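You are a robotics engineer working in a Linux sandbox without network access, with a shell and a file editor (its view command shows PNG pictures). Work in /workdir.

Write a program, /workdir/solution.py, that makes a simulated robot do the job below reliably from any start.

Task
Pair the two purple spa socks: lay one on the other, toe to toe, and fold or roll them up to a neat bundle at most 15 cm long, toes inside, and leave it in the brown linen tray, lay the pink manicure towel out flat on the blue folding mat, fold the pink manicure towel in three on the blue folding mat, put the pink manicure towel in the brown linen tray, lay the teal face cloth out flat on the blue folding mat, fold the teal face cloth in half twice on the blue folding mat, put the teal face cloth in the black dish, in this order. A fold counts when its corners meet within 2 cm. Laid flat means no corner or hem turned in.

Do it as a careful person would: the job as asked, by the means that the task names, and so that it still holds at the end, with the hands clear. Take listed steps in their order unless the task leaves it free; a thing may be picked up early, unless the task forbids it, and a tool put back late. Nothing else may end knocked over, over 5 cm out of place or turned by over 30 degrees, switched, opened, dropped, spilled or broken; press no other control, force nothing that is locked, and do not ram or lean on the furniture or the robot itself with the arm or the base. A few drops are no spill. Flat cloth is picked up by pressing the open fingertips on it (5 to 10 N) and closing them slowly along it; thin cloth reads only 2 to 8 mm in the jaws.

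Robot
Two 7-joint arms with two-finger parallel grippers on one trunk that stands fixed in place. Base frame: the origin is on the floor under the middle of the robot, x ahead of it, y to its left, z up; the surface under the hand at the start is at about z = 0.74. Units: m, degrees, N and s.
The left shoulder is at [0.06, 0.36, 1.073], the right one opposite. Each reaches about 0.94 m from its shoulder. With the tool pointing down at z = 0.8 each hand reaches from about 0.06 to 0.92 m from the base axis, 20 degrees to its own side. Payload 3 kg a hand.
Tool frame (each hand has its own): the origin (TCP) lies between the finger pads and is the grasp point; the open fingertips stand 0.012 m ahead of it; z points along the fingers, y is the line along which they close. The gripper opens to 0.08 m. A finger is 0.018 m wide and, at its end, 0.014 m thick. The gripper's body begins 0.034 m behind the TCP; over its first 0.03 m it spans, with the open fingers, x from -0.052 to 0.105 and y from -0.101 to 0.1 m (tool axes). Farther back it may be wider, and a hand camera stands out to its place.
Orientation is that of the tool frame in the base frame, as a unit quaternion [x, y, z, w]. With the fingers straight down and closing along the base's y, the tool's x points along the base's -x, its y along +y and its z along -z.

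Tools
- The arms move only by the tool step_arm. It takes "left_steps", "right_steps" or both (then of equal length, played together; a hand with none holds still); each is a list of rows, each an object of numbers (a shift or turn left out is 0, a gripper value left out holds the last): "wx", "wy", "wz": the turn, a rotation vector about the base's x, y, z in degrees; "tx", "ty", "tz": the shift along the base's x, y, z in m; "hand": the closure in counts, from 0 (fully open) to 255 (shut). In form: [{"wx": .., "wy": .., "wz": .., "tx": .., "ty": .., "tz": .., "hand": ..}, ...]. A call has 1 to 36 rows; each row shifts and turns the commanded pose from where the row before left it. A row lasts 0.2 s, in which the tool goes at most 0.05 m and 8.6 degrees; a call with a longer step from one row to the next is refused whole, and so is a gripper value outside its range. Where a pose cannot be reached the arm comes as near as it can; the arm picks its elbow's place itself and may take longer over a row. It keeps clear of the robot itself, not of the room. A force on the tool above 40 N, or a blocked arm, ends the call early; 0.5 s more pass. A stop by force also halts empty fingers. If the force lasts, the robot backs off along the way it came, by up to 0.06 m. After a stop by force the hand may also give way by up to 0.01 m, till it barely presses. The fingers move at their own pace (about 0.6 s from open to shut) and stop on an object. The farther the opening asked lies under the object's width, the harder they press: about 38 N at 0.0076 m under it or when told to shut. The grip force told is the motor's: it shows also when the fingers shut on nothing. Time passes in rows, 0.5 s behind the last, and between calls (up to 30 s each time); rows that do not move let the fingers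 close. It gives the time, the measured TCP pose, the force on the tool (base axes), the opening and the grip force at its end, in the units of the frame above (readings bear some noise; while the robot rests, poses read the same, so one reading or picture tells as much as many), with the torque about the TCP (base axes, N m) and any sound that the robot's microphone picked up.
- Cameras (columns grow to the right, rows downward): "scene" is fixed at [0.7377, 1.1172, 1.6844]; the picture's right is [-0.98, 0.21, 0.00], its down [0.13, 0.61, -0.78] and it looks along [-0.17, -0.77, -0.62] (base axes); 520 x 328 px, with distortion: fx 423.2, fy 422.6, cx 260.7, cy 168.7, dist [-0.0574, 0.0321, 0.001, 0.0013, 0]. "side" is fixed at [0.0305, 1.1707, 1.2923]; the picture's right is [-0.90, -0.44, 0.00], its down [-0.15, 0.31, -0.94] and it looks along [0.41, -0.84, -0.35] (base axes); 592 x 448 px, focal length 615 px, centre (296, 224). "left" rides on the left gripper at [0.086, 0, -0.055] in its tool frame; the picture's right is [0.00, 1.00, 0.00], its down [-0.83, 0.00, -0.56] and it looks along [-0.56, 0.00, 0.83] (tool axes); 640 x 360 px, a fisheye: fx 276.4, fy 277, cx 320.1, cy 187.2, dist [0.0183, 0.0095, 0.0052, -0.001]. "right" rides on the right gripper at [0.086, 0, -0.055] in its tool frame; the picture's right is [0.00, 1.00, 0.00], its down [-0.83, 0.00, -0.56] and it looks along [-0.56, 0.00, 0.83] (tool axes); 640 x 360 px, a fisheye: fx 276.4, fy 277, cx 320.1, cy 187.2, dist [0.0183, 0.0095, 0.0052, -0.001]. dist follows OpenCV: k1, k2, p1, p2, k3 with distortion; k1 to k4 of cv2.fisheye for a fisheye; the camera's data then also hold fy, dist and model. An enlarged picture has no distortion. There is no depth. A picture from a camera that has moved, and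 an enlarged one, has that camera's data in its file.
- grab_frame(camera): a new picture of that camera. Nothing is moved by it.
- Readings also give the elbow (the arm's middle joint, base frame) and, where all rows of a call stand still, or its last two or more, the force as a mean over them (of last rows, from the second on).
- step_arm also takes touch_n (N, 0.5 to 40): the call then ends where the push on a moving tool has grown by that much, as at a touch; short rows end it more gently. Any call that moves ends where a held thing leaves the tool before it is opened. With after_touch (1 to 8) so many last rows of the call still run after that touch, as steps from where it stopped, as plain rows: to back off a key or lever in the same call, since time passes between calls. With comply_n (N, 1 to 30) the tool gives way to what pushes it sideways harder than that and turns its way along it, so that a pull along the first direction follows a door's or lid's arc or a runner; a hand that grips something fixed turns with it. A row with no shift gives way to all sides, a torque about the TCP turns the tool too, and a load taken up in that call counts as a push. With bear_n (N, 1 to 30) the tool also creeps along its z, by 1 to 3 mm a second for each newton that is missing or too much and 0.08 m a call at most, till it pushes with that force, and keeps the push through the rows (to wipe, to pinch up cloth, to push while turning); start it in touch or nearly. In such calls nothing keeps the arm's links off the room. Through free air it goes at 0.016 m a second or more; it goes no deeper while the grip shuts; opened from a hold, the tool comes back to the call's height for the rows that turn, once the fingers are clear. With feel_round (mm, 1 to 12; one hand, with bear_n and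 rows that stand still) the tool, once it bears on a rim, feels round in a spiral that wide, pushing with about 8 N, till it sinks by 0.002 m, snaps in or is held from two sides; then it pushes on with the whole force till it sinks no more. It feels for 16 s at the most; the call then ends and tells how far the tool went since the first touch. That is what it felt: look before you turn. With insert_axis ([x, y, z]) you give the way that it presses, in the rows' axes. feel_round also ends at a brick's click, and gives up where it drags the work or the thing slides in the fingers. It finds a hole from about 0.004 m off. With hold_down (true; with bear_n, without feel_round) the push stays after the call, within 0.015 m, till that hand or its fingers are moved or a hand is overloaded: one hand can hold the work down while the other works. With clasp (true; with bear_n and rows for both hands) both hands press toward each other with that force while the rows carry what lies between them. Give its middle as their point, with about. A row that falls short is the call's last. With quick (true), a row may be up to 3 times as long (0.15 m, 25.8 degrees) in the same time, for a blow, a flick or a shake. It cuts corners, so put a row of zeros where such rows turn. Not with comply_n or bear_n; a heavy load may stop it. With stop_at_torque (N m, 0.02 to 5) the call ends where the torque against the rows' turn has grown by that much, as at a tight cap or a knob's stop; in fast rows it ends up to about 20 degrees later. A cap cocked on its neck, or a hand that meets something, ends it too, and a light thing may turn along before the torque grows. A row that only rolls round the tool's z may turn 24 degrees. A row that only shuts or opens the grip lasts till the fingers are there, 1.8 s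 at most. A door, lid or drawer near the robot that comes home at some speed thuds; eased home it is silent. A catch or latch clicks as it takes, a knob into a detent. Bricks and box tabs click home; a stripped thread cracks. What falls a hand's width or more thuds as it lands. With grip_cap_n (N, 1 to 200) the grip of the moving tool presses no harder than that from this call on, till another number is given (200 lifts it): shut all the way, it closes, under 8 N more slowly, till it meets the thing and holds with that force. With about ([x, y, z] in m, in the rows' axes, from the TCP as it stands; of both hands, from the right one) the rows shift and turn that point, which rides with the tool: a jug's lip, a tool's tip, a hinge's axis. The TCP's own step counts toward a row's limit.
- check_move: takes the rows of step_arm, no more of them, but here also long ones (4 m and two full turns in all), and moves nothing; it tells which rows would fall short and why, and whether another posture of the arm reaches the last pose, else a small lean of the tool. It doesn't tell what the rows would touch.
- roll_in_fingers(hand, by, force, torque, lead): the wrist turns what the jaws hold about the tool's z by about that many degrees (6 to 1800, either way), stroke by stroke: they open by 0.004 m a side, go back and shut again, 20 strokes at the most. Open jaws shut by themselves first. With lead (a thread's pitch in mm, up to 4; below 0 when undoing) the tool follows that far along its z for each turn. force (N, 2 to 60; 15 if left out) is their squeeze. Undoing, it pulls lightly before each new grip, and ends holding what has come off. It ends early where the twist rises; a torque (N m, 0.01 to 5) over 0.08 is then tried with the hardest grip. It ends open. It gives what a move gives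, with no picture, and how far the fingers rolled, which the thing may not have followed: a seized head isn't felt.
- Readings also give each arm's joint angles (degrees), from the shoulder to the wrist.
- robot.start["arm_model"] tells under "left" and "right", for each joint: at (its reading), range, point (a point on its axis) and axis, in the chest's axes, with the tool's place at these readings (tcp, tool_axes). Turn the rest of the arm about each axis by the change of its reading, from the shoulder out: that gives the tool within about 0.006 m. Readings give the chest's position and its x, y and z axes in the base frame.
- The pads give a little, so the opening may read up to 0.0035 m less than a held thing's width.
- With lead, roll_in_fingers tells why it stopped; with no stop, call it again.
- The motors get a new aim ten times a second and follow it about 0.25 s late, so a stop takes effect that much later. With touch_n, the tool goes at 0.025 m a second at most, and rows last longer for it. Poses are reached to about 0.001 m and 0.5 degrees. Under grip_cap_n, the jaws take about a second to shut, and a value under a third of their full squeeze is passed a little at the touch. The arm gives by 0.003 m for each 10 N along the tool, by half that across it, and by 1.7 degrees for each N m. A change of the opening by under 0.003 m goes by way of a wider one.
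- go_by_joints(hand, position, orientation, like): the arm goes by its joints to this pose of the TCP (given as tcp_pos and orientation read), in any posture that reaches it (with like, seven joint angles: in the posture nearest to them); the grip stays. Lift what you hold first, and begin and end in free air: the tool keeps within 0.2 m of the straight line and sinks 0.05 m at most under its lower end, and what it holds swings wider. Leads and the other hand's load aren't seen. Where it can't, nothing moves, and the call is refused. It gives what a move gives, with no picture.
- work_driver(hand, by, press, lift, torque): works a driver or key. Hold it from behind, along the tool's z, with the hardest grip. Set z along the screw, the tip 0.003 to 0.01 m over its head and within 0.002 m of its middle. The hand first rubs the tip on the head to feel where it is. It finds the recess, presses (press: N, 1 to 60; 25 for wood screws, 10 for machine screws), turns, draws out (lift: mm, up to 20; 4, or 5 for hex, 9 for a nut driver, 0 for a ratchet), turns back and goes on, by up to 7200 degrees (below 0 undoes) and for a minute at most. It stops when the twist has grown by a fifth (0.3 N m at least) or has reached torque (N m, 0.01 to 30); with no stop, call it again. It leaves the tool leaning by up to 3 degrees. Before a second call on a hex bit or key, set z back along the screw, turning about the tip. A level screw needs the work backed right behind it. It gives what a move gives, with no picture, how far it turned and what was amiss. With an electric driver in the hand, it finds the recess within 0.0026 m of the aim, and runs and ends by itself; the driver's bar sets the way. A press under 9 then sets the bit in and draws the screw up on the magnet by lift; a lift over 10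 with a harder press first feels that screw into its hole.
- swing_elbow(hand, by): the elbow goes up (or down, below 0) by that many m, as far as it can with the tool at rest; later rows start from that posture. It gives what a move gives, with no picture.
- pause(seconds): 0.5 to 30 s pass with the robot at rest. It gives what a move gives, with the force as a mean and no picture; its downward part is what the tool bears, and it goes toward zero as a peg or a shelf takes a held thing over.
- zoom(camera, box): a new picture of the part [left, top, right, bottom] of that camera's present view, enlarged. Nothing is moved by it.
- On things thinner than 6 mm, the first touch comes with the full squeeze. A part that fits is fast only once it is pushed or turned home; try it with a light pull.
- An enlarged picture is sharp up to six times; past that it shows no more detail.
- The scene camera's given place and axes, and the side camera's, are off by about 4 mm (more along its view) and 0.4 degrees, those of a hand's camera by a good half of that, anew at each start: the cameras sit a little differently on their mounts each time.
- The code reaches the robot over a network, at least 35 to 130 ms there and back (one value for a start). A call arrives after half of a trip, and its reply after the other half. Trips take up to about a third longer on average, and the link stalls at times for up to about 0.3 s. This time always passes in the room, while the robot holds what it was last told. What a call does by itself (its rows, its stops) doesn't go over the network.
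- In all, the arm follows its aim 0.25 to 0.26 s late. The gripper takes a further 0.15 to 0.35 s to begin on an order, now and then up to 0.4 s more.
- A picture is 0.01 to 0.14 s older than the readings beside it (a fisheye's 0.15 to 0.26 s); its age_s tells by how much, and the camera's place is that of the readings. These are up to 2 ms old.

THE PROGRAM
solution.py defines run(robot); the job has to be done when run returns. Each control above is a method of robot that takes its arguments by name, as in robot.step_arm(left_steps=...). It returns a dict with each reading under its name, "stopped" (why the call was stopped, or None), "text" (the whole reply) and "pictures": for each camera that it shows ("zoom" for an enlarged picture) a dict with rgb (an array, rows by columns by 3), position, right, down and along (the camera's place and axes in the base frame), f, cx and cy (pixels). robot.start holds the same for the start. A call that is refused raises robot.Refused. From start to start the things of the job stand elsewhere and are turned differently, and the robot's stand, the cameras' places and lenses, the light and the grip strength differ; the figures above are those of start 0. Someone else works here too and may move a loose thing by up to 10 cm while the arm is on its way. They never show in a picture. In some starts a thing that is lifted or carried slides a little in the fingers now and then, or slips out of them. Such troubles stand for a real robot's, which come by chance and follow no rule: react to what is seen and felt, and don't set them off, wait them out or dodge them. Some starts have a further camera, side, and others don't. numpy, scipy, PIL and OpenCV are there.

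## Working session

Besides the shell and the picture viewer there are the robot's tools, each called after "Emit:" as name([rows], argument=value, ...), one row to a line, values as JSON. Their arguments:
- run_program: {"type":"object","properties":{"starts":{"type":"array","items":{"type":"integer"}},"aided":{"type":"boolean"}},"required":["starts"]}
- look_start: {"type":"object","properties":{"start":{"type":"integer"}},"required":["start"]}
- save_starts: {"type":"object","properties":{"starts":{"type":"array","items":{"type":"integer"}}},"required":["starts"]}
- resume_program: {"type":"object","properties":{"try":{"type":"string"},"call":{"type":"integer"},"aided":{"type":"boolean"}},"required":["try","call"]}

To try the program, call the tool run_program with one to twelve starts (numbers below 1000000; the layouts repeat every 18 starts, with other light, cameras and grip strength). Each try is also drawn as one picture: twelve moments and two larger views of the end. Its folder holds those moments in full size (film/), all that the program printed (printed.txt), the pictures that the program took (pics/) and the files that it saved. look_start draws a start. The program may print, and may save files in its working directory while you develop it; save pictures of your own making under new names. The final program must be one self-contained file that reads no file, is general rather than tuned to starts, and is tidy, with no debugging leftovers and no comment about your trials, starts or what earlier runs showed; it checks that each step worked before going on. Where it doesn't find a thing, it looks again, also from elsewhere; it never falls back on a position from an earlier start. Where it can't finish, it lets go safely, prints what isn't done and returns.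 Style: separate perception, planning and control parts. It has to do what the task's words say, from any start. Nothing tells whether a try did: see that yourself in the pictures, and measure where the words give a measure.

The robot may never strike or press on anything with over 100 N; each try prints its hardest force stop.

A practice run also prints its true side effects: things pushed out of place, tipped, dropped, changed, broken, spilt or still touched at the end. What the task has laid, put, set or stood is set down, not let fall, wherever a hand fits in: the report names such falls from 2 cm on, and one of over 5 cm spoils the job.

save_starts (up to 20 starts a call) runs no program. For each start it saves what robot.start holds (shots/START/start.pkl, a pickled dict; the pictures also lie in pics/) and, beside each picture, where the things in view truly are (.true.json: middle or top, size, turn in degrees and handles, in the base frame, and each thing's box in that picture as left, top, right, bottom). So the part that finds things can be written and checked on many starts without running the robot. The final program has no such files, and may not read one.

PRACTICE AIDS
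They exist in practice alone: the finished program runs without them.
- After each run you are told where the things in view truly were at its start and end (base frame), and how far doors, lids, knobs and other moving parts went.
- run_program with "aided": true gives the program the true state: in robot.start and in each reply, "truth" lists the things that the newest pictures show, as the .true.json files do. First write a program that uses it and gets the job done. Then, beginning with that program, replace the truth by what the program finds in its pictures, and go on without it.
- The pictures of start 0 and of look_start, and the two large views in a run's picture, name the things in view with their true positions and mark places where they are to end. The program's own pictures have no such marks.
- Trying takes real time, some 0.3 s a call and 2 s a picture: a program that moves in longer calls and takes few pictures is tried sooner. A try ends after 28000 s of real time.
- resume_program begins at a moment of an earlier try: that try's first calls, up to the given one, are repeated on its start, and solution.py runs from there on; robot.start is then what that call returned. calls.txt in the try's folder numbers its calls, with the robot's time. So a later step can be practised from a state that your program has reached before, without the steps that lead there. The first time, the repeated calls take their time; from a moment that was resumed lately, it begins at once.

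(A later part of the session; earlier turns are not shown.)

View /workdir/v/a.png

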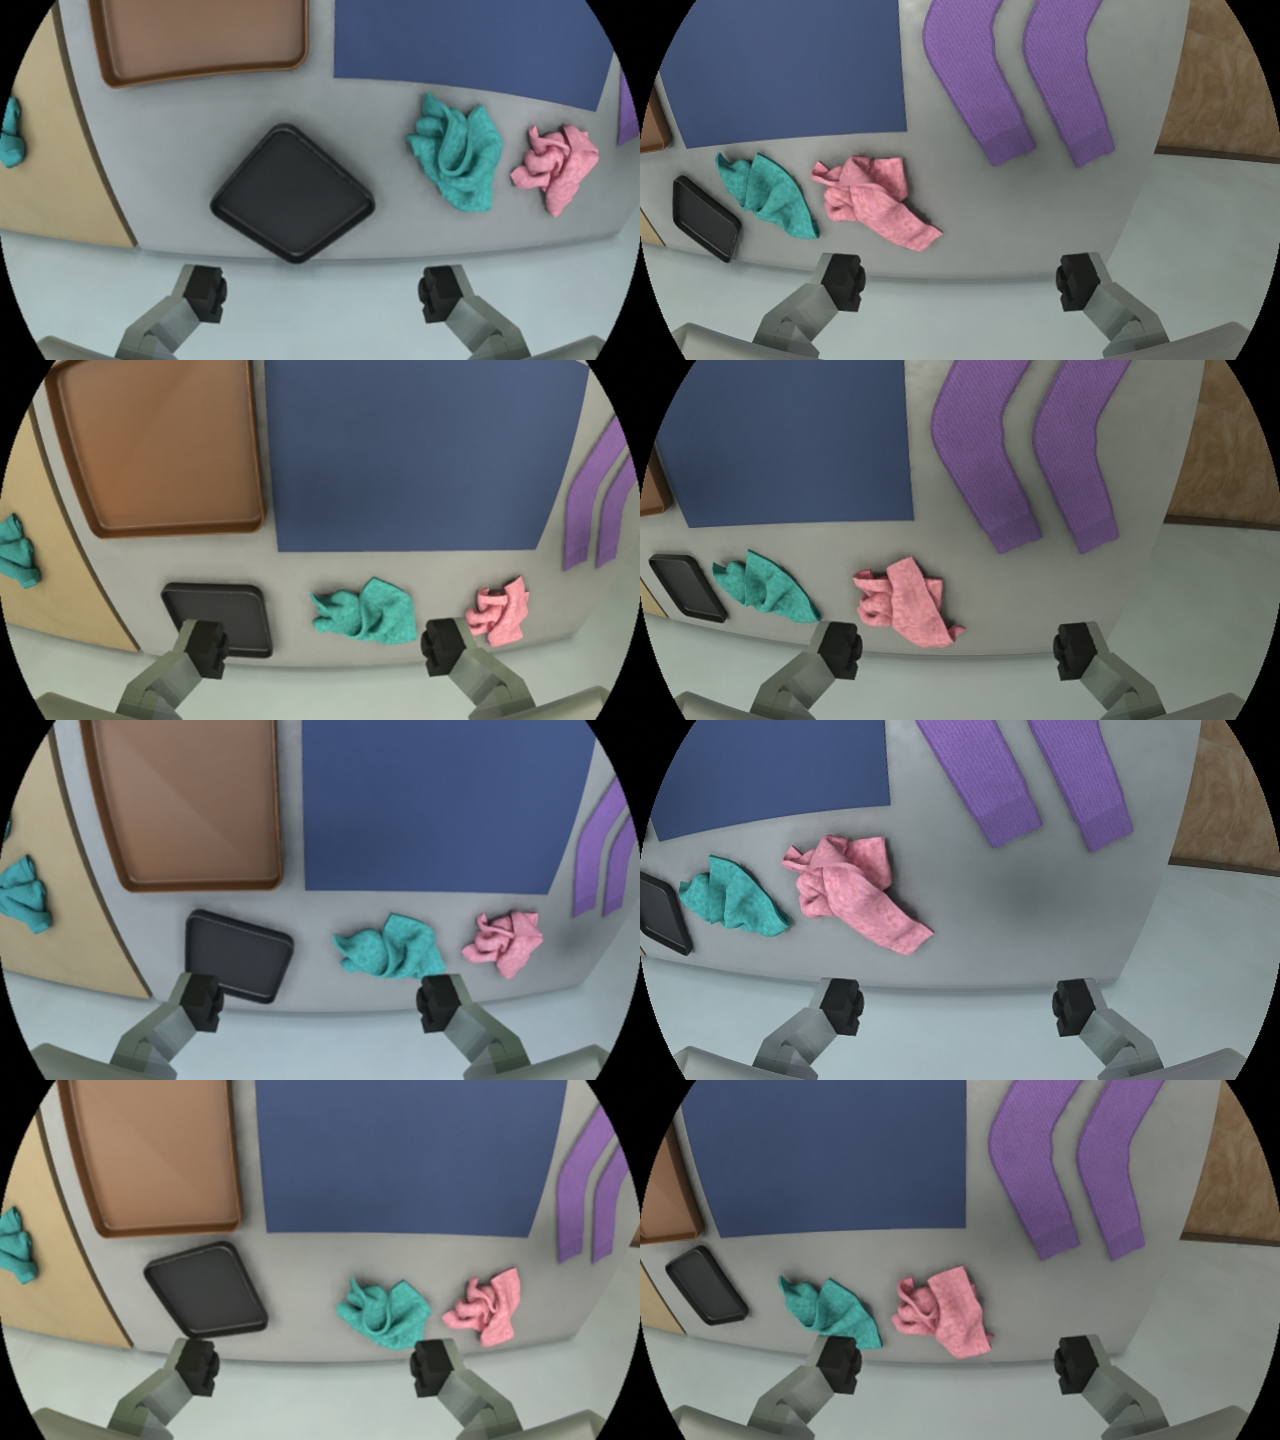

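```bash
mkdir -p /workdir/dev && cd /workdir/dev && cat > base0.py <<'EOF'
import time, json
import numpy as np, cv2
from scipy.spatial.transform import Rotation as Rot, Slerp

def down(yaw=0., tilt=0., roll=0.):
    """tool down; yaw about base z; tilt>0 swings fingers toward the yawed +x; roll>0 toward yawed +y"""
    return Rot.from_euler('z', yaw, degrees=True)*Rot.from_euler('y', -tilt, degrees=True)*Rot.from_euler('x', roll, degrees=True)*Rot.from_quat([0,1,0,0])

class R:
    def __init__(s, robot):
        s.r=robot; s.last=robot.start; s.n=0
        s.grip={h:(0 if s.last[h+'_opening']>0.07 else int(255*(1-s.last[h+'_opening']/0.08))) for h in('left','right')}
    def pos(s,h): return np.array(s.last[h+'_tcp_pos'])
    def rot(s,h): return Rot.from_quat(s.last[h+'_orientation'])
    def call(s,name,**k):
        t=time.time(); r=getattr(s.r,name)(**k)
        if 'left_tcp_pos' in r or 'right_tcp_pos' in r: s.last={**s.last,**r}
        s.reply=r
        if r.get('stopped'): print('  STOP',name,r['stopped'])
        s.dt=time.time()-t
        return r
    def go(s,speed=0.04,turn=7.5,opts={},**way):
        """way: hand -> list of (pos, rot or None)"""
        way={h:(w if isinstance(w,list) else [w]) for h,w in way.items()}
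        cur={h:(s.pos(h),s.rot(h)) for h in way}
        rows={h:[] for h in way}
        for i in range(max(len(w) for w in way.values())):
            n=1;d={}
            for h,w in way.items():
                p,q=w[min(i,len(w)-1)]
                p=cur[h][0] if p is None else np.array(p,float); q=cur[h][1] if q is None else q
                d[h]=(p-cur[h][0],(q*cur[h][1].inv()).as_rotvec(degrees=True)); cur[h]=(p,q)
                n=max(n,int(np.ceil(np.linalg.norm(d[h][0])/speed)),int(np.ceil(np.linalg.norm(d[h][1])/turn)))
            for h in way:
                t,w=d[h][0]/n,d[h][1]/n
                rows[h]+=[dict(zip(('tx','ty','tz','wx','wy','wz'),map(float,[*t,*w])))]*n
        N=len(next(iter(rows.values())))
        for i in range(0,N,36):
            r=s.call('step_arm',**{h+'_steps':v[i:i+36] for h,v in rows.items()},**opts)
            if r['stopped']: break
        return r
    def hand(s,opts={},**v):
        return s.call('step_arm',**{h+'_steps':[{'hand':int(c)}] for h,c in v.items()},**opts)
    def show(s,tag=''):
        print(tag,'t=%.1f dt=%.1f'%(s.last['clock'],s.dt),*['%s %s F%s o%.4f g%.0f'%(h[0],s.last[h+'_tcp_pos'],s.last[h+'_wrist_force'],s.last[h+'_opening'],s.last[h+'_grip_force']) for h in('left','right')])
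    def truth(s,name):
        return [t for t in (s.last.get('truth') or []) if name in t['name']]
EOF
cat > e1.py <<'EOF'
def run(robot):
    import os
    print(os.getcwd(), os.listdir('.'), os.path.exists('/workdir/dev'))
    print([a for a in dir(robot) if not a.startswith('_')])
    r=R(robot)
    t=r.truth('pink')[0]; c=np.array(t['centre'])
    x=r.go(left=([c[0]-0.03,c[1],0.92],down(0,-25)), right=([0.5,-0.35,1.05],down())); r.show('a')
    print(x['text']); print(list(x['pictures']))
    x=r.call('grab_frame',camera='left'); r.show('grab'); print(x['text'], list(x))
    x=r.call('zoom',camera='left',box=[170,50,470,300]); r.show('zoom'); print(x['text'],{k:(v.shape if k=='rgb' else v) for k,v in x['pictures']['zoom'].items()})
    x=r.call('zoom',camera='left',box=[270,130,370,230]); r.show('zoom'); print(x['text'],{k:(v.shape if k=='rgb' else v) for k,v in x['pictures']['zoom'].items()})
    r.go(left=([c[0],c[1],0.85],down())); r.show('b')
    r.go(left=([c[0],c[1],0.76],None),opts=dict(touch_n=5)); r.show('c')
    r.hand(left=255); r.show('d')
    r.go(left=[([c[0],c[1],1.0],None),([0.55,0.1,1.2],None)]); r.show('e')
    r.go(right=([0.55,-0.2,1.0],down(90,55))); r.show('f')
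    x=r.call('grab_frame',camera='right'); r.show('grab'); print(r.truth('pink'))
    x=r.call('grab_frame',camera='scene'); r.show('grab')
    x=r.call('pause',seconds=2); r.show('pause')
EOF
cat base0.py e1.py > ../solution.py
```

```text
(no output)
```

Emit:
run_program(starts=[0], aided=true)

```text
start 0: the program ran to its end; ended at 21 s after 12 calls; force stops 0; side effects: manicure towel is still touched; picture: runs/002_start0/film.png
truly, at the start (base frame, m): brown linen tray top [0.469, -0.494, 0.744], turned 6.0 degrees; purple spa sock middle [0.521, 0.444, 0.743]; purple spa sock middle [0.52, 0.319, 0.743]; pink manicure towel middle [0.761, 0.143, 0.763]; blue folding mat top [0.48, -0.03, 0.743], turned -90.0 degrees; teal face cloth middle [0.805, -0.108, 0.759]; black dish top [0.798, -0.37, 0.744], turned 60.0 degrees; brown linen tray middle [0.469, -0.494, 0.755], turned 6.0 degrees; black dish middle [0.798, -0.37, 0.752], turned 60.0 degrees
truly, at the end (base frame, m): brown linen tray top [0.469, -0.494, 0.744], turned 6.0 degrees; purple spa sock middle [0.521, 0.444, 0.743]; purple spa sock middle [0.52, 0.319, 0.743]; pink manicure towel middle [0.546, 0.093, 1.163]; blue folding mat top [0.48, -0.03, 0.743], turned -90.0 degrees; teal face cloth middle [0.805, -0.108, 0.759]; black dish top [0.798, -0.37, 0.744], turned 60.0 degrees; black dish middle [0.798, -0.37, 0.752], turned 60.0 degrees; brown linen tray middle [0.469, -0.494, 0.755], turned 6.0 degrees
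], [0.0001, 1.0, 0.0], [-0.0001, 0.0, 1.0]]
[]
grab t=2.4 dt=2.0 l [0.7305, 0.1451, 0.9215] F[0.7, 0.3, 0.2] o0.0797 g0 r [0.4995, -0.3494, 1.0496] F[0.1, 1.4, 1.2] o0.0799 g0
taken ['stopped', 'text', 'taken', 'truth', 'pictures']
zoom t=2.4 dt=2.0 l [0.7305, 0.1451, 0.9215] F[0.7, 0.3, 0.2] o0.0797 g0 r [0.4995, -0.3494, 1.0496] F[0.1, 1.4, 1.2] o0.0799 g0
1.77 times; it has an f, cx and cy of its own {'position': array([0.6762, 0.1455, 1.0057]), 'right': array([-0.0037,  1.    , -0.0031]), 'down': array([0.9874, 0.0041, 0.1581]), 'along': array([ 0.1581, -0.0024, -0.9874]), 'f': 488.5, 'cx': 320.0, 'cy': 349.3, 'age_s': 0.191, 'rgb': (640, 640, 3)}
zoom t=2.4 dt=1.6 l [0.7305, 0.1451, 0.9215] F[0.7, 0.3, 0.2] o0.0797 g0 r [0.4995, -0.3494, 1.0496] F[0.1, 1.4, 1.2] o0.0799 g0
6.24 times; it has an f, cx and cy of its own {'position': array([0.6761, 0.1456, 1.0058]), 'right': array([-0.0038,  1.    , -0.0032]), 'down': array([0.9874, 0.0042, 0.1583]), 'along': array([ 0.1583, -0.0025, -0.9874]), 'f': 1726.1, 'cx': 320.2, 'cy': 366.9, 'age_s': 0.191, 'rgb': (640, 640, 3)}
b t=4.1 dt=1.5 l [0.7616, 0.1419, 0.8502] F[-0.1, 0.2, 0.1] o0.0797 g0 r [0.4995, -0.3497, 1.0494] F[1.1, 0.7, 0.6] o0.0799 g0
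  STOP step_arm stopped in row 3 (left hand): the force on the tool changed by as much as was asked; the commanded pose now lies on the row's line, as far along as the tool got
c t=8.4 dt=9.4 l [0.7604, 0.1426, 0.7697] F[1.0, 0.1, 3.3] o0.0797 g0 r [0.4994, -0.3499, 1.0494] F[-0.3, -0.5, 0.0] o0.0799 g0
d t=11.5 dt=13.8 l [0.7599, 0.1427, 0.7705] F[-0.4, 1.0, 4.9] o0.0187 g37 r [0.4993, -0.3499, 1.0495] F[0.6, 0.1, -0.3] o0.0799 g0
e t=14.8 dt=16.2 l [0.5518, 0.0987, 1.1974] F[-1.0, -1.0, -1.1] o0.0181 g36 r [0.4998, -0.3498, 1.0492] F[0.8, 0.1, -0.4] o0.0799 g0
f t=18.2 dt=15.6 l [0.5513, 0.0986, 1.1972] F[0.2, 0.4, 0.8] o0.0181 g35 r [0.5501, -0.1995, 1.0004] F[0.4, -0.2, 0.0] o0.0799 g0
grab t=18.2 dt=2.1 l [0.5513, 0.0986, 1.1972] F[0.2, 0.4, 0.8] o0.0181 g35 r [0.5501, -0.1995, 1.0004] F[0.4, -0.2, 0.0] o0.0799 g0
[{'name': 'pink manicure towel', 'centre': [0.546, 0.093, 1.163], 'corners': [[0.484, 0.007, 1.142], [0.613, 0.068, 1.109], [0.625, 0.142, 1.109], [0.453, 0.103, 1.154]], 'top_z': 1.229}]
grab t=18.2 dt=1.7 l [0.5513, 0.0986, 1.1972] F[0.2, 0.4, 0.8] o0.0181 g35 r [0.5501, -0.1995, 1.0004] F[0.4, -0.2, 0.0] o0.0799 g0
pause t=21.0 dt=10.6 l [0.5514, 0.0987, 1.1971] F[0.2, 0.4, -0.1] o0.0180 g35 r [0.55, -0.1997, 1.0002] F[1.2, -0.5, 0.2] o0.0799 g0
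```

```bash
cd /workdir; ls
```

```text
dev
pics
runs
shots
solution.py
start0
v
```

```bash
cd /workdir; ls -R runs | head -60; head -c 1500 runs/002_start0/printed.txt; cat runs/002_start0/calls.txt
```

```text
runs:
002_start0

runs/002_start0:
calls.txt
film
film.png
pics
printed.txt
solution.py

runs/002_start0/film:
00_0s.png
01_0s.png
02_8s.png
03_8s.png
04_8s.png
05_15s.png
06_15s.png
07_18s.png
08_18s.png
09_18s.png
10_21s.png
11_21s.png

runs/002_start0/pics:
000_left.json
000_left.png
000_right.json
000_right.png
000_scene.json
000_scene.png
000_side.json
000_side.png
002_left.json
002_left.png
003_zoom.json
003_zoom.png
004_zoom.json
004_zoom.png
012_right.json
012_right.png
013_scene.json
013_scene.png
/workdir/runs/002_start0 ['.link', 'solution.py', 'printed.txt', 'pics'] True
['Refused', 'start']
a t=2.4 dt=2.7 l [0.7305, 0.1451, 0.9215] F[0.7, 0.3, 0.2] o0.0797 g0 r [0.4995, -0.3494, 1.0496] F[0.1, 1.4, 1.2] o0.0799 g0
clock: 2.4
left_tcp_pos: [0.7305, 0.1451, 0.9215]
left_orientation: [-0.001, 0.976, -0.002, -0.217]
left_wrist_force: [0.7, 0.3, 0.2]
left_wrist_torque: [0.0, -0.01, -0.03]
left_opening: 0.0797
left_grip_force: 0.0
left_joint angles: [13.8, 60.1, 4.1, 44.3, 3.6, 99.7, 16.6]
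left_elbow: [0.3629, 0.2781, 1.1606]
right_tcp_pos: [0.4995, -0.3494, 1.0496]
right_orientation: [0.001, 1.0, 0.0, 0.0]
right_wrist_force: [0.1, 1.4, 1.2]
right_wrist_torque: [-0.03, 0.01, -0.03]
right_opening: 0.0799
right_grip_force: 0.1
right_joint angles: [1.9, -17.1, -0.5, 140.6, -0.2, 56.5, 1.6]
right_elbow: [0.0449, -0.3608, 1.4008]
left joints allow a turn about the tool's z of: [230.0, -110.0]
right joints allow a turn about the tool's z of: [120.0, -220.0]
chest position: [-0.0002, -0.0, 1.0729]
chest axes: [[1.0, -0.0001, 0.0001], [0.0001, 1.0, 0.0], [-0.0001, 0.0, 1.0]]
[]
grab t=2.4 dt=2.0 l [0.7305, 0.1451, 0.9215] F[0.7, 0.3, 0.2] o0.0797 g0 r [0.4995, -0.3494, 1.0496] F[0.1, 1.4, 1.2] o0.0799 g0
taken ['stopped', 'text', 'taken', 'truth', 'pictures']
zoom t=2.4 dt=2.0 l [0.7305, 0.1451, 0.9215] F[0.7, 0.3, 0.2] o0.0797 g0 r [0.4995, -0.3494, 1.0496] F[0.1, 1.4, 1.2] o0.0799 g0
1.77 times; it has an f, cx and cy of its own {'position': array([0.6762, 0.1455, 1.0057]), 'r1 2.4 s step_arm
2 2.5 s grab_frame
3 2.6 s zoom
4 2.7 s zoom
5 4.1 s step_arm
6 8.4 s step_arm
7 11.5 s step_arm
8 14.8 s step_arm
9 18.2 s step_arm
10 18.3 s grab_frame
11 18.4 s grab_frame
12 21.0 s pause
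```

View /workdir/runs/002_start0/film.png

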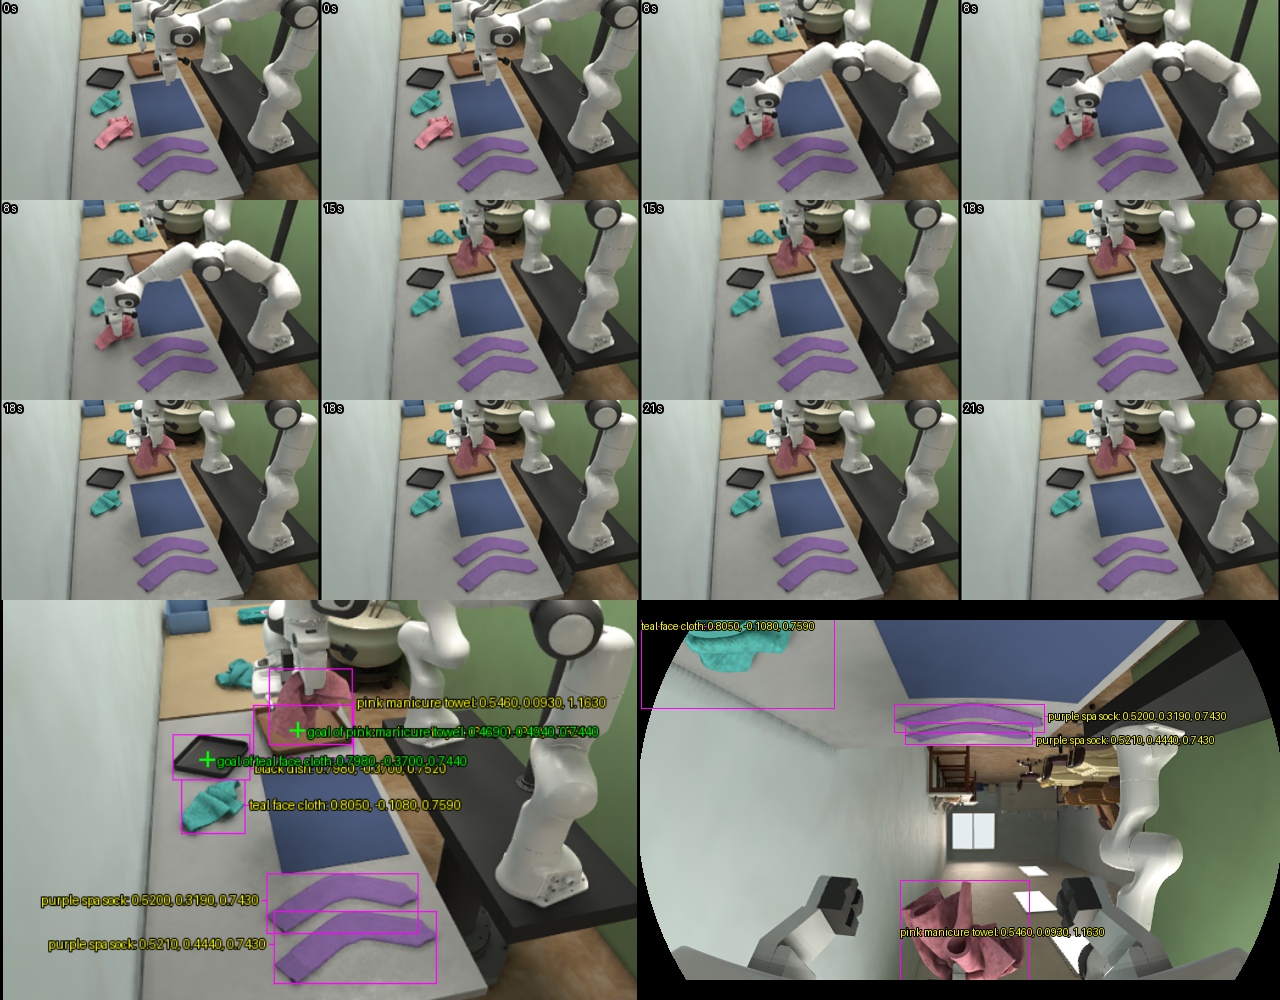

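```bash
cd /workdir; python3 -c "
import cv2,numpy as np
p='runs/002_start0/pics/'
cv2.imwrite('v/a.png',np.hstack([cv2.imread(p+'003_zoom.png'),cv2.imread(p+'004_zoom.png')]))"; cat runs/002_start0/pics/003_zoom.json
```

```text
{"position": [0.6762, 0.1455, 1.0057], "right": [-0.0037, 1.0, -0.0031], "down": [0.9874, 0.0041, 0.1581], "along": [0.1581, -0.0024, -0.9874], "f": 488.5, "cx": 320.0, "cy": 349.3, "age_s": 0.191}
```

View /workdir/v/a.png

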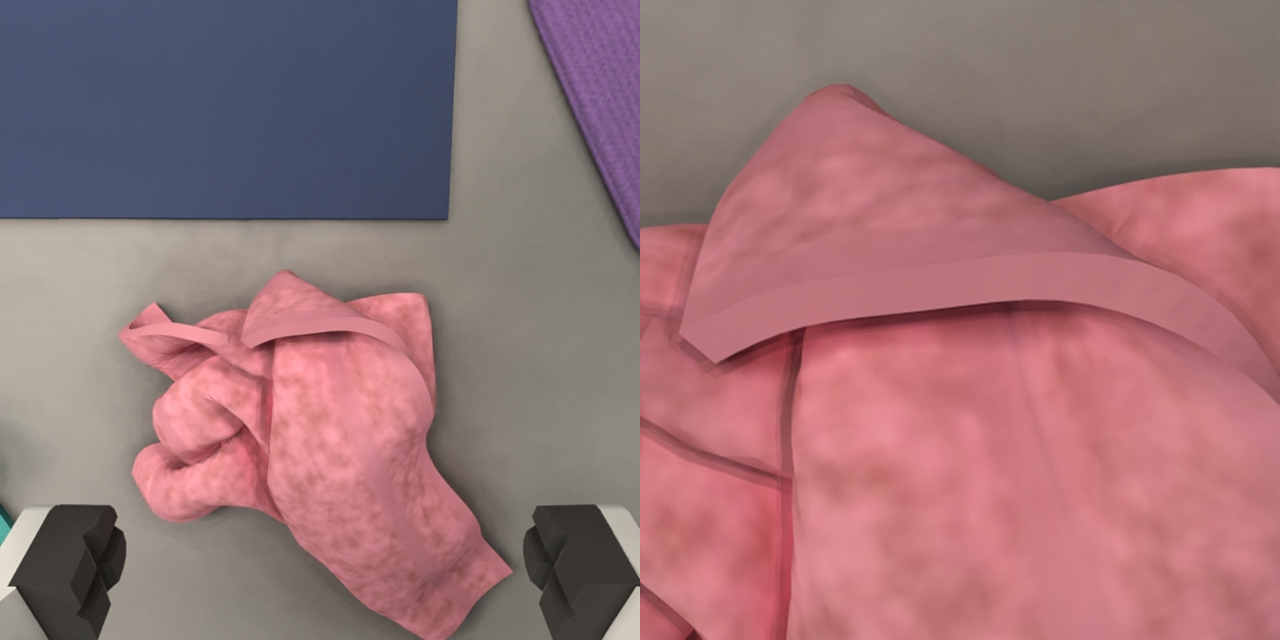

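```bash
cd /workdir/dev && cat >> base0.py <<'EOF'
    def zoom_at(s,cam,P,rad,tag=None):
        if cam in('left','right'):
            q=s.rot(cam); ax=q.as_matrix(); c=dict(robot_pics[cam]); c['position']=s.pos(cam)+ax@[0.086,0,-0.055]
            c['right']=ax@[0,1,0]; c['down']=ax@[-0.8274,0,-0.5617]; c['along']=ax@[-0.5617,0,0.8274]
        else: c=robot_pics[cam]
        d=np.array(P)-c['position']; v=np.array([d@c['right'],d@c['down'],d@c['along']])
        if c.get('model')=='fisheye':
            rr=np.hypot(v[0],v[1])+1e-9; u=v[:2]/rr*np.arctan2(rr,v[2])
        else: u=v[:2]/v[2]
        u=u*c['f']+[c['cx'],c['cy']]; a=c['f']*np.arctan(rad/np.linalg.norm(d)); H,W=c['rgb'].shape[:2]
        box=[int(max(0,u[0]-a)),int(max(0,u[1]-a)),int(min(W,u[0]+a)),int(min(H,u[1]+a))]
        try: p=s.call('zoom',camera=cam,box=box)['pictures']['zoom']
        except Exception as e: print('zoom failed',e); return
        s.n+=1; cv2.imwrite('m%02d_%s.png'%(s.n,tag or cam),p['rgb'][...,::-1]); return p
    def pinch(s,tg,width=0.04,surf=0.743,force=7,rows=6):
        """tg: hand->(x,y,rot)"""
        c=int(255*(1-width/0.08))
        s.go(**{h:([v[0],v[1],surf+0.08],v[2]) for h,v in tg.items()})
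        s.hand(**{h:c for h in tg})
        s.go(**{h:([v[0],v[1],surf+0.02],v[2]) for h,v in tg.items()}); s.show('above')
        s.call('step_arm',bear_n=force,**{h+'_steps':[{}]*3 for h in tg}); s.show('bear')
        s.call('step_arm',bear_n=force,**{h+'_steps':[{'hand':int(k)} for k in np.linspace(c,255,rows+1)[1:]] for h in tg}); s.show('closed')
robot_pics={}
def startno():
    import os; return int(os.getcwd().split('start')[-1].split('_')[0])
EOF
cat > e2.py <<'EOF'
def run(robot):
    r=R(robot); r.dt=0; s=startno(); t0=time.time(); print('begin',t0%10000)
    import pickle
    robot_pics.update(pickle.load(open('/workdir/shots/%d/start.pkl'%s,'rb'))['pictures'])
    if s in(0,4):
        t=r.truth('pink' if s==0 else 'teal')[0]; c=np.array(t['corners'][3 if s==0 else 0]); m=np.array(t['centre'])
        u=(m-c)[:2]; u/=np.linalg.norm(u); p=c[:2]+u*0.015
        h,o,sg=('left','right',1) if s==0 else ('right','left',-1)
        r.go(**{o:([0.45,-0.4*sg,1.05],down())})
        r.pinch({h:(p[0],p[1],down(50 if s==0 else 0))},surf=0.74)
        r.zoom_at(h,r.pos(h),0.08)
        r.go(**{h:[([p[0],p[1],1.0],None),([0.5,0.0,1.22],down())],o:[([0.45,-0.4*sg,1.05],None),([0.5,-0.35*sg,1.0],down(90*sg,55))]}); r.show('up')
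        r.zoom_at(o,[0.5,0,1.05],0.25); print(r.truth('pink' if s==0 else 'teal'))
        r.zoom_at('side',[0.5,0,1.05],0.25)
        r.go(**{h:[([0.5,-0.15*sg,1.12],None),([0.5,-0.1*sg,0.98],None),([0.5,0.17*sg,0.78],None)],o:([0.45,-0.45*sg,1.1],down())}); r.show('laid')
        r.hand(**{h:100})
        r.go(**{h:[([0.5,0.2*sg,0.9],None),([0.5,0,1.1],down(0,-34))]})
        r.zoom_at(h,[0.48,-0.03,0.743],0.25); print(r.truth('pink' if s==0 else 'teal'))
    else:
        so=sorted(r.truth('sock'),key=lambda t:t['centre'][1]); a=np.array(so[0]['centre']); b=np.array(so[1]['centre'])
        r.go(left=([b[0]+0.02,b[1]-0.06,1.1],down(0,-34)),right=([0.45,-0.4,1.05],down()))
        r.zoom_at('left',(a+b)/2,0.22)
        p=b[:2]+[0.0,-0.01]
        r.pinch({'left':(p[0],p[1],down(0 if s==1 else 90))},surf=0.74,width=0.079 if s==1 else 0.04)
        r.zoom_at('side',b,0.22)
        r.go(left=([p[0],p[1],0.82],None));r.show('up')
        r.zoom_at('side',b+[0,0,0.05],0.22)
        r.go(left=([p[0],p[1],0.95],None));r.show('up')
        r.zoom_at('side',b+[0,0,0.1],0.22)
        p=a[:2]+[0.0,-0.01]
        r.go(left=[([p[0],p[1],0.95],None),([p[0],p[1],0.765],None)]);r.show('down')
        r.hand(left=0)
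        r.go(left=[([p[0],p[1],0.9],None),([b[0]+0.02,b[1]-0.06,1.1],down(0,-34))])
        r.zoom_at('left',(a+b)/2,0.22)
    print('end',time.time()%10000,time.time()-t0)
EOF
cat > mont.py <<'EOF'
import sys,glob,cv2,numpy as np,os
# usage: mont.py cols size pattern...
cols,size=int(sys.argv[1]),int(sys.argv[2]); fs=[]
for p in sys.argv[3:]: fs+=sorted(glob.glob(p))
ims=[]
for f in fs:
    im=cv2.imread(f); k=size/max(im.shape[:2]); im=cv2.resize(im,None,fx=k,fy=k,interpolation=cv2.INTER_AREA)
    ims.append((im,f))
H=max(i.shape[0] for i,_ in ims); W=max(i.shape[1] for i,_ in ims)
out=np.zeros((H*((len(ims)+cols-1)//cols),W*cols,3),np.uint8)
for n,(im,f) in enumerate(ims):
    y,x=n//cols*H,n%cols*W; out[y:y+im.shape[0],x:x+im.shape[1]]=im
    lab=os.path.basename(os.path.dirname(f)).replace('start','s')+' '+os.path.basename(f)[:-4]
    cv2.putText(out,lab,(x+3,y+13),0,0.42,(0,0,0),3); cv2.putText(out,lab,(x+3,y+13),0,0.42,(0,255,255),1)
cv2.imwrite('/workdir/v/a.png',out); print(len(ims),out.shape)
EOF
cat base0.py e2.py > ../solution.py
```

```text
(no output)
```

Emit:
run_program(starts=[0,1,4,5], aided=true)

```text
start 0: the program ran to its end; ended at 27 s after 14 calls; force stops 0; side effects: none; picture: runs/003_start0/film.png
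truly, at the start (base frame, m): brown linen tray top [0.469, -0.494, 0.744], turned 6.0 degrees; purple spa sock middle [0.521, 0.444, 0.743]; purple spa sock middle [0.52, 0.319, 0.743]; pink manicure towel middle [0.761, 0.143, 0.763]; blue folding mat top [0.48, -0.03, 0.743], turned -90.0 degrees; teal face cloth middle [0.805, -0.108, 0.759]; black dish top [0.798, -0.37, 0.744], turned 60.0 degrees; brown linen tray middle [0.469, -0.494, 0.755], turned 6.0 degrees; black dish middle [0.798, -0.37, 0.752], turned 60.0 degrees
truly, at the end (base frame, m): brown linen tray top [0.469, -0.494, 0.744], turned 6.0 degrees; purple spa sock middle [0.521, 0.444, 0.743]; purple spa sock middle [0.52, 0.319, 0.743]; pink manicure towel middle [0.471, -0.006, 0.757]; blue folding mat top [0.48, -0.03, 0.743], turned -90.0 degrees; teal face cloth middle [0.805, -0.108, 0.759]; black dish top [0.798, -0.37, 0.744], turned 60.0 degrees; brown linen tray middle [0.469, -0.494, 0.755], turned 6.0 degrees
begin 9005.885697364807
above t=6.0 dt=3.5 l [0.7041, 0.1863, 0.7669] F[-1.1, -2.4, 9.0] o0.0400 g0 r [0.4491, -0.3989, 1.0497] F[-0.2, -0.2, 0.0] o0.0799 g0
bear t=7.1 dt=5.7 l [0.7036, 0.1863, 0.7674] F[-0.3, 0.8, 7.7] o0.0399 g0 r [0.4496, -0.3992, 1.0498] F[-0.9, -0.6, 0.2] o0.0799 g0
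closed t=10.5 dt=16.1 l [0.704, 0.1861, 0.7621] F[1.2, 0.5, 6.6] o0.0023 g38 r [0.4498, -0.3991, 1.0498] F[-0.3, -0.4, 0.1] o0.0799 g0
up t=16.0 dt=22.0 l [0.4981, 0.0008, 1.2155] F[-0.6, -0.3, -0.5] o0.0023 g38 r [0.5002, -0.3506, 0.9998] F[-0.3, -0.4, 0.1] o0.0799 g0
[{'name': 'pink manicure towel', 'centre': [0.475, 0.008, 1.004], 'corners': [[0.492, -0.062, 0.869], [0.54, 0.025, 0.996], [0.445, 0.089, 0.864], [0.423, 0.018, 0.822]], 'top_z': 1.227}]
laid t=22.4 dt=20.9 l [0.4983, 0.1706, 0.7822] F[0.3, -0.3, -0.3] o0.0023 g38 r [0.4503, -0.4503, 1.1008] F[0.2, 0.6, 0.1] o0.0799 g0
[{'name': 'pink manicure towel', 'centre': [0.471, -0.006, 0.757], 'corners': [[0.535, -0.131, 0.752], [0.553, 0.105, 0.749], [0.455, 0.177, 0.762], [0.381, -0.094, 0.76]], 'top_z': 0.787}]
end 9101.5645236969 95.67882966995239

start 1: the program ran to its end; ended at 21 s after 16 calls; force stops 0; side effects: none; picture: runs/003_start1/film.png
truly, at the start (base frame, m): brown linen tray top [0.425, -0.445, 0.744], turned -90.0 degrees; purple spa sock middle [0.471, 0.444, 0.743]; purple spa sock middle [0.469, 0.319, 0.743]; pink manicure towel middle [0.711, 0.144, 0.763]; blue folding mat top [0.43, -0.03, 0.743], turned -90.0 degrees; teal face cloth middle [0.704, -0.082, 0.758]; black dish top [0.79, -0.332, 0.744], turned 136.0 degrees; black dish middle [0.79, -0.332, 0.752], turned 136.0 degrees; brown linen tray middle [0.425, -0.445, 0.755], turned -90.0 degrees
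truly, at the end (base frame, m): brown linen tray top [0.425, -0.445, 0.744], turned -90.0 degrees; purple spa sock middle [0.479, 0.328, 0.756]; purple spa sock middle [0.469, 0.319, 0.743]; pink manicure towel middle [0.711, 0.144, 0.763]; blue folding mat top [0.43, -0.03, 0.743], turned -90.0 degrees; teal face cloth middle [0.704, -0.082, 0.758]; black dish top [0.79, -0.332, 0.744], turned 136.0 degrees; brown linen tray middle [0.425, -0.445, 0.755], turned -90.0 degrees
begin 9005.6420981884
above t=6.1 dt=2.9 l [0.4711, 0.434, 0.7593] F[-0.8, 0.0, 1.1] o0.0798 g0 r [0.4484, -0.3986, 1.0514] F[-0.3, 0.2, 0.7] o0.0800 g0
bear t=7.3 dt=5.9 l [0.4712, 0.434, 0.7542] F[-2.5, -0.1, 7.3] o0.0798 g0 r [0.4486, -0.3985, 1.0514] F[0.2, 0.1, 1.0] o0.0800 g0
closed t=10.8 dt=23.7 l [0.4715, 0.4342, 0.7544] F[0.3, -1.1, 6.5] o0.0043 g30 r [0.4486, -0.3985, 1.0514] F[0.3, 0.0, -0.1] o0.0800 g0
up t=12.0 dt=7.3 l [0.4704, 0.4332, 0.8176] F[-0.5, 0.0, -1.5] o0.0042 g30 r [0.449, -0.3981, 1.0514] F[1.2, -0.7, 0.2] o0.0800 g0
up t=13.6 dt=8.1 l [0.4721, 0.4348, 0.9488] F[0.1, 0.1, -0.8] o0.0042 g30 r [0.4489, -0.3983, 1.0514] F[0.2, 0.7, 0.1] o0.0800 g0
down t=16.4 dt=13.3 l [0.4682, 0.3082, 0.765] F[0.5, 0.2, 0.7] o0.0042 g30 r [0.4489, -0.3986, 1.0512] F[0.7, -0.9, -0.1] o0.0800 g0
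end 9097.210040330887 91.56794691085815

start 4: the program ran to its end; ended at 32 s after 14 calls; force stops 0; side effects: none; picture: runs/003_start4/film.png
truly, at the start (base frame, m): brown linen tray top [0.425, -0.445, 0.744], turned -90.0 degrees; purple spa sock middle [0.471, 0.444, 0.743]; purple spa sock middle [0.47, 0.319, 0.743]; pink manicure towel middle [0.711, 0.143, 0.763]; blue folding mat top [0.43, -0.03, 0.743], turned -90.0 degrees; teal face cloth middle [0.725, -0.109, 0.759]; black dish top [0.751, -0.37, 0.744], turned -158.0 degrees; brown linen tray middle [0.425, -0.445, 0.755], turned -90.0 degrees
truly, at the end (base frame, m): brown linen tray top [0.425, -0.445, 0.744], turned -90.0 degrees; purple spa sock middle [0.471, 0.444, 0.743]; purple spa sock middle [0.47, 0.319, 0.743]; pink manicure towel middle [0.711, 0.143, 0.763]; blue folding mat top [0.43, -0.03, 0.743], turned -90.0 degrees; teal face cloth middle [0.724, -0.117, 0.758]; black dish top [0.751, -0.37, 0.744], turned -158.0 degrees
begin 9007.39090847969
above t=7.2 dt=3.4 l [0.4497, 0.4001, 1.0498] F[-0.1, 0.8, 0.2] o0.0799 g0 r [0.7331, -0.1798, 0.7635] F[-1.0, -1.6, 7.7] o0.0399 g0
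bear t=8.4 dt=4.8 l [0.4498, 0.4, 1.0497] F[0.2, -0.3, -0.3] o0.0799 g0 r [0.7331, -0.1799, 0.764] F[0.1, -0.4, 7.4] o0.0398 g0
closed t=16.4 dt=26.3 l [0.4498, 0.4001, 1.0497] F[0.1, 0.5, -1.4] o0.0799 g0 r [0.7332, -0.1793, 0.7616] F[-1.0, 1.5, 8.1] o0.0000 g15
up t=21.2 dt=7.8 l [0.5006, 0.3501, 0.9989] F[0.9, 0.2, 0.2] o0.0799 g0 r [0.4978, 0.0003, 1.2171] F[0.4, -0.4, 0.2] o0.0000 g14
[{'name': 'teal face cloth', 'centre': [0.724, -0.117, 0.758], 'corners': [[0.733, -0.207, 0.743], [0.795, -0.041, 0.758], [0.753, 0.007, 0.759], [0.658, -0.218, 0.755]], 'top_z': 0.788}]
laid t=27.5 dt=6.2 l [0.4508, 0.4493, 1.1007] F[-0.2, -0.2, 0.0] o0.0799 g0 r [0.5031, -0.1702, 0.779] F[0.2, 0.6, -0.2] o0.0000 g15
[{'name': 'teal face cloth', 'centre': [0.724, -0.117, 0.758], 'corners': [[0.733, -0.207, 0.743], [0.795, -0.041, 0.758], [0.753, 0.007, 0.759], [0.658, -0.218, 0.755]], 'top_z': 0.788}]
end 9077.931496143341 70.54059028625488

start 5: the program ran to its end; ended at 21 s after 16 calls; force stops 0; side effects: none; picture: runs/003_start5/film.png
truly, at the start (base frame, m): brown linen tray top [0.425, -0.445, 0.744], turned -90.0 degrees; purple spa sock middle [0.471, 0.444, 0.743]; purple spa sock middle [0.469, 0.319, 0.743]; pink manicure towel middle [0.711, 0.144, 0.763]; blue folding mat top [0.43, -0.03, 0.743], turned -90.0 degrees; teal face cloth middle [0.73, -0.114, 0.758]; black dish top [0.754, -0.412, 0.744], turned -109.0 degrees; brown linen tray middle [0.425, -0.445, 0.755], turned -90.0 degrees
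truly, at the end (base frame, m): brown linen tray top [0.425, -0.445, 0.744], turned -90.0 degrees; purple spa sock middle [0.42, 0.311, 0.756]; purple spa sock middle [0.438, 0.321, 0.743]; pink manicure towel middle [0.711, 0.144, 0.763]; blue folding mat top [0.43, -0.03, 0.743], turned -90.0 degrees; teal face cloth middle [0.73, -0.114, 0.758]; black dish top [0.754, -0.412, 0.744], turned -109.0 degrees; brown linen tray middle [0.425, -0.445, 0.755], turned -90.0 degrees; black dish middle [0.754, -0.412, 0.752], turned -109.0 degrees
begin 9006.18254685402
above t=7.2 dt=3.0 l [0.4705, 0.4335, 0.7603] F[-0.3, 0.9, 0.2] o0.0400 g0 r [0.4491, -0.4, 1.0495] F[0.3, -0.2, 0.1] o0.0800 g0
bear t=8.3 dt=9.1 l [0.4709, 0.434, 0.7549] F[-1.9, 0.4, 4.4] o0.0400 g0 r [0.4493, -0.3998, 1.0495] F[0.2, -0.4, -0.5] o0.0800 g0
closed t=10.3 dt=20.1 l [0.4708, 0.4343, 0.7549] F[-0.1, -0.7, 7.5] o0.0035 g30 r [0.4492, -0.3999, 1.0495] F[0.2, -0.4, -0.4] o0.0800 g0
up t=11.3 dt=6.7 l [0.4708, 0.4335, 0.8163] F[0.9, -0.6, 0.4] o0.0035 g30 r [0.4497, -0.3995, 1.0494] F[0.1, 0.1, 1.1] o0.0800 g0
up t=12.7 dt=8.6 l [0.4701, 0.4354, 0.9504] F[0.7, -0.5, -0.2] o0.0035 g30 r [0.4496, -0.3996, 1.0494] F[0.8, 0.3, 0.3] o0.0800 g0
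down t=15.3 dt=14.4 l [0.4682, 0.3062, 0.7663] F[-0.3, 0.1, 0.5] o0.0035 g30 r [0.4493, -0.3998, 1.0495] F[0.4, 0.8, 0.1] o0.0800 g0
end 9105.798313617706 99.61577033996582
```

```bash
cd /workdir; ls runs; grep -h -E "^(begin|end)" runs/00[3-9]*/printed.txt; python3 dev/mont.py 5 380 'runs/00[3-9]*/m*.png'
```

```text
002_start0
003_start0
003_start1
003_start4
003_start5
begin 9005.885697364807
end 9101.5645236969 95.67882966995239
begin 9005.6420981884
end 9097.210040330887 91.56794691085815
begin 9007.39090847969
end 9077.931496143341 70.54059028625488
begin 9006.18254685402
end 9105.798313617706 99.61577033996582
18 (1520, 1900, 3)
```

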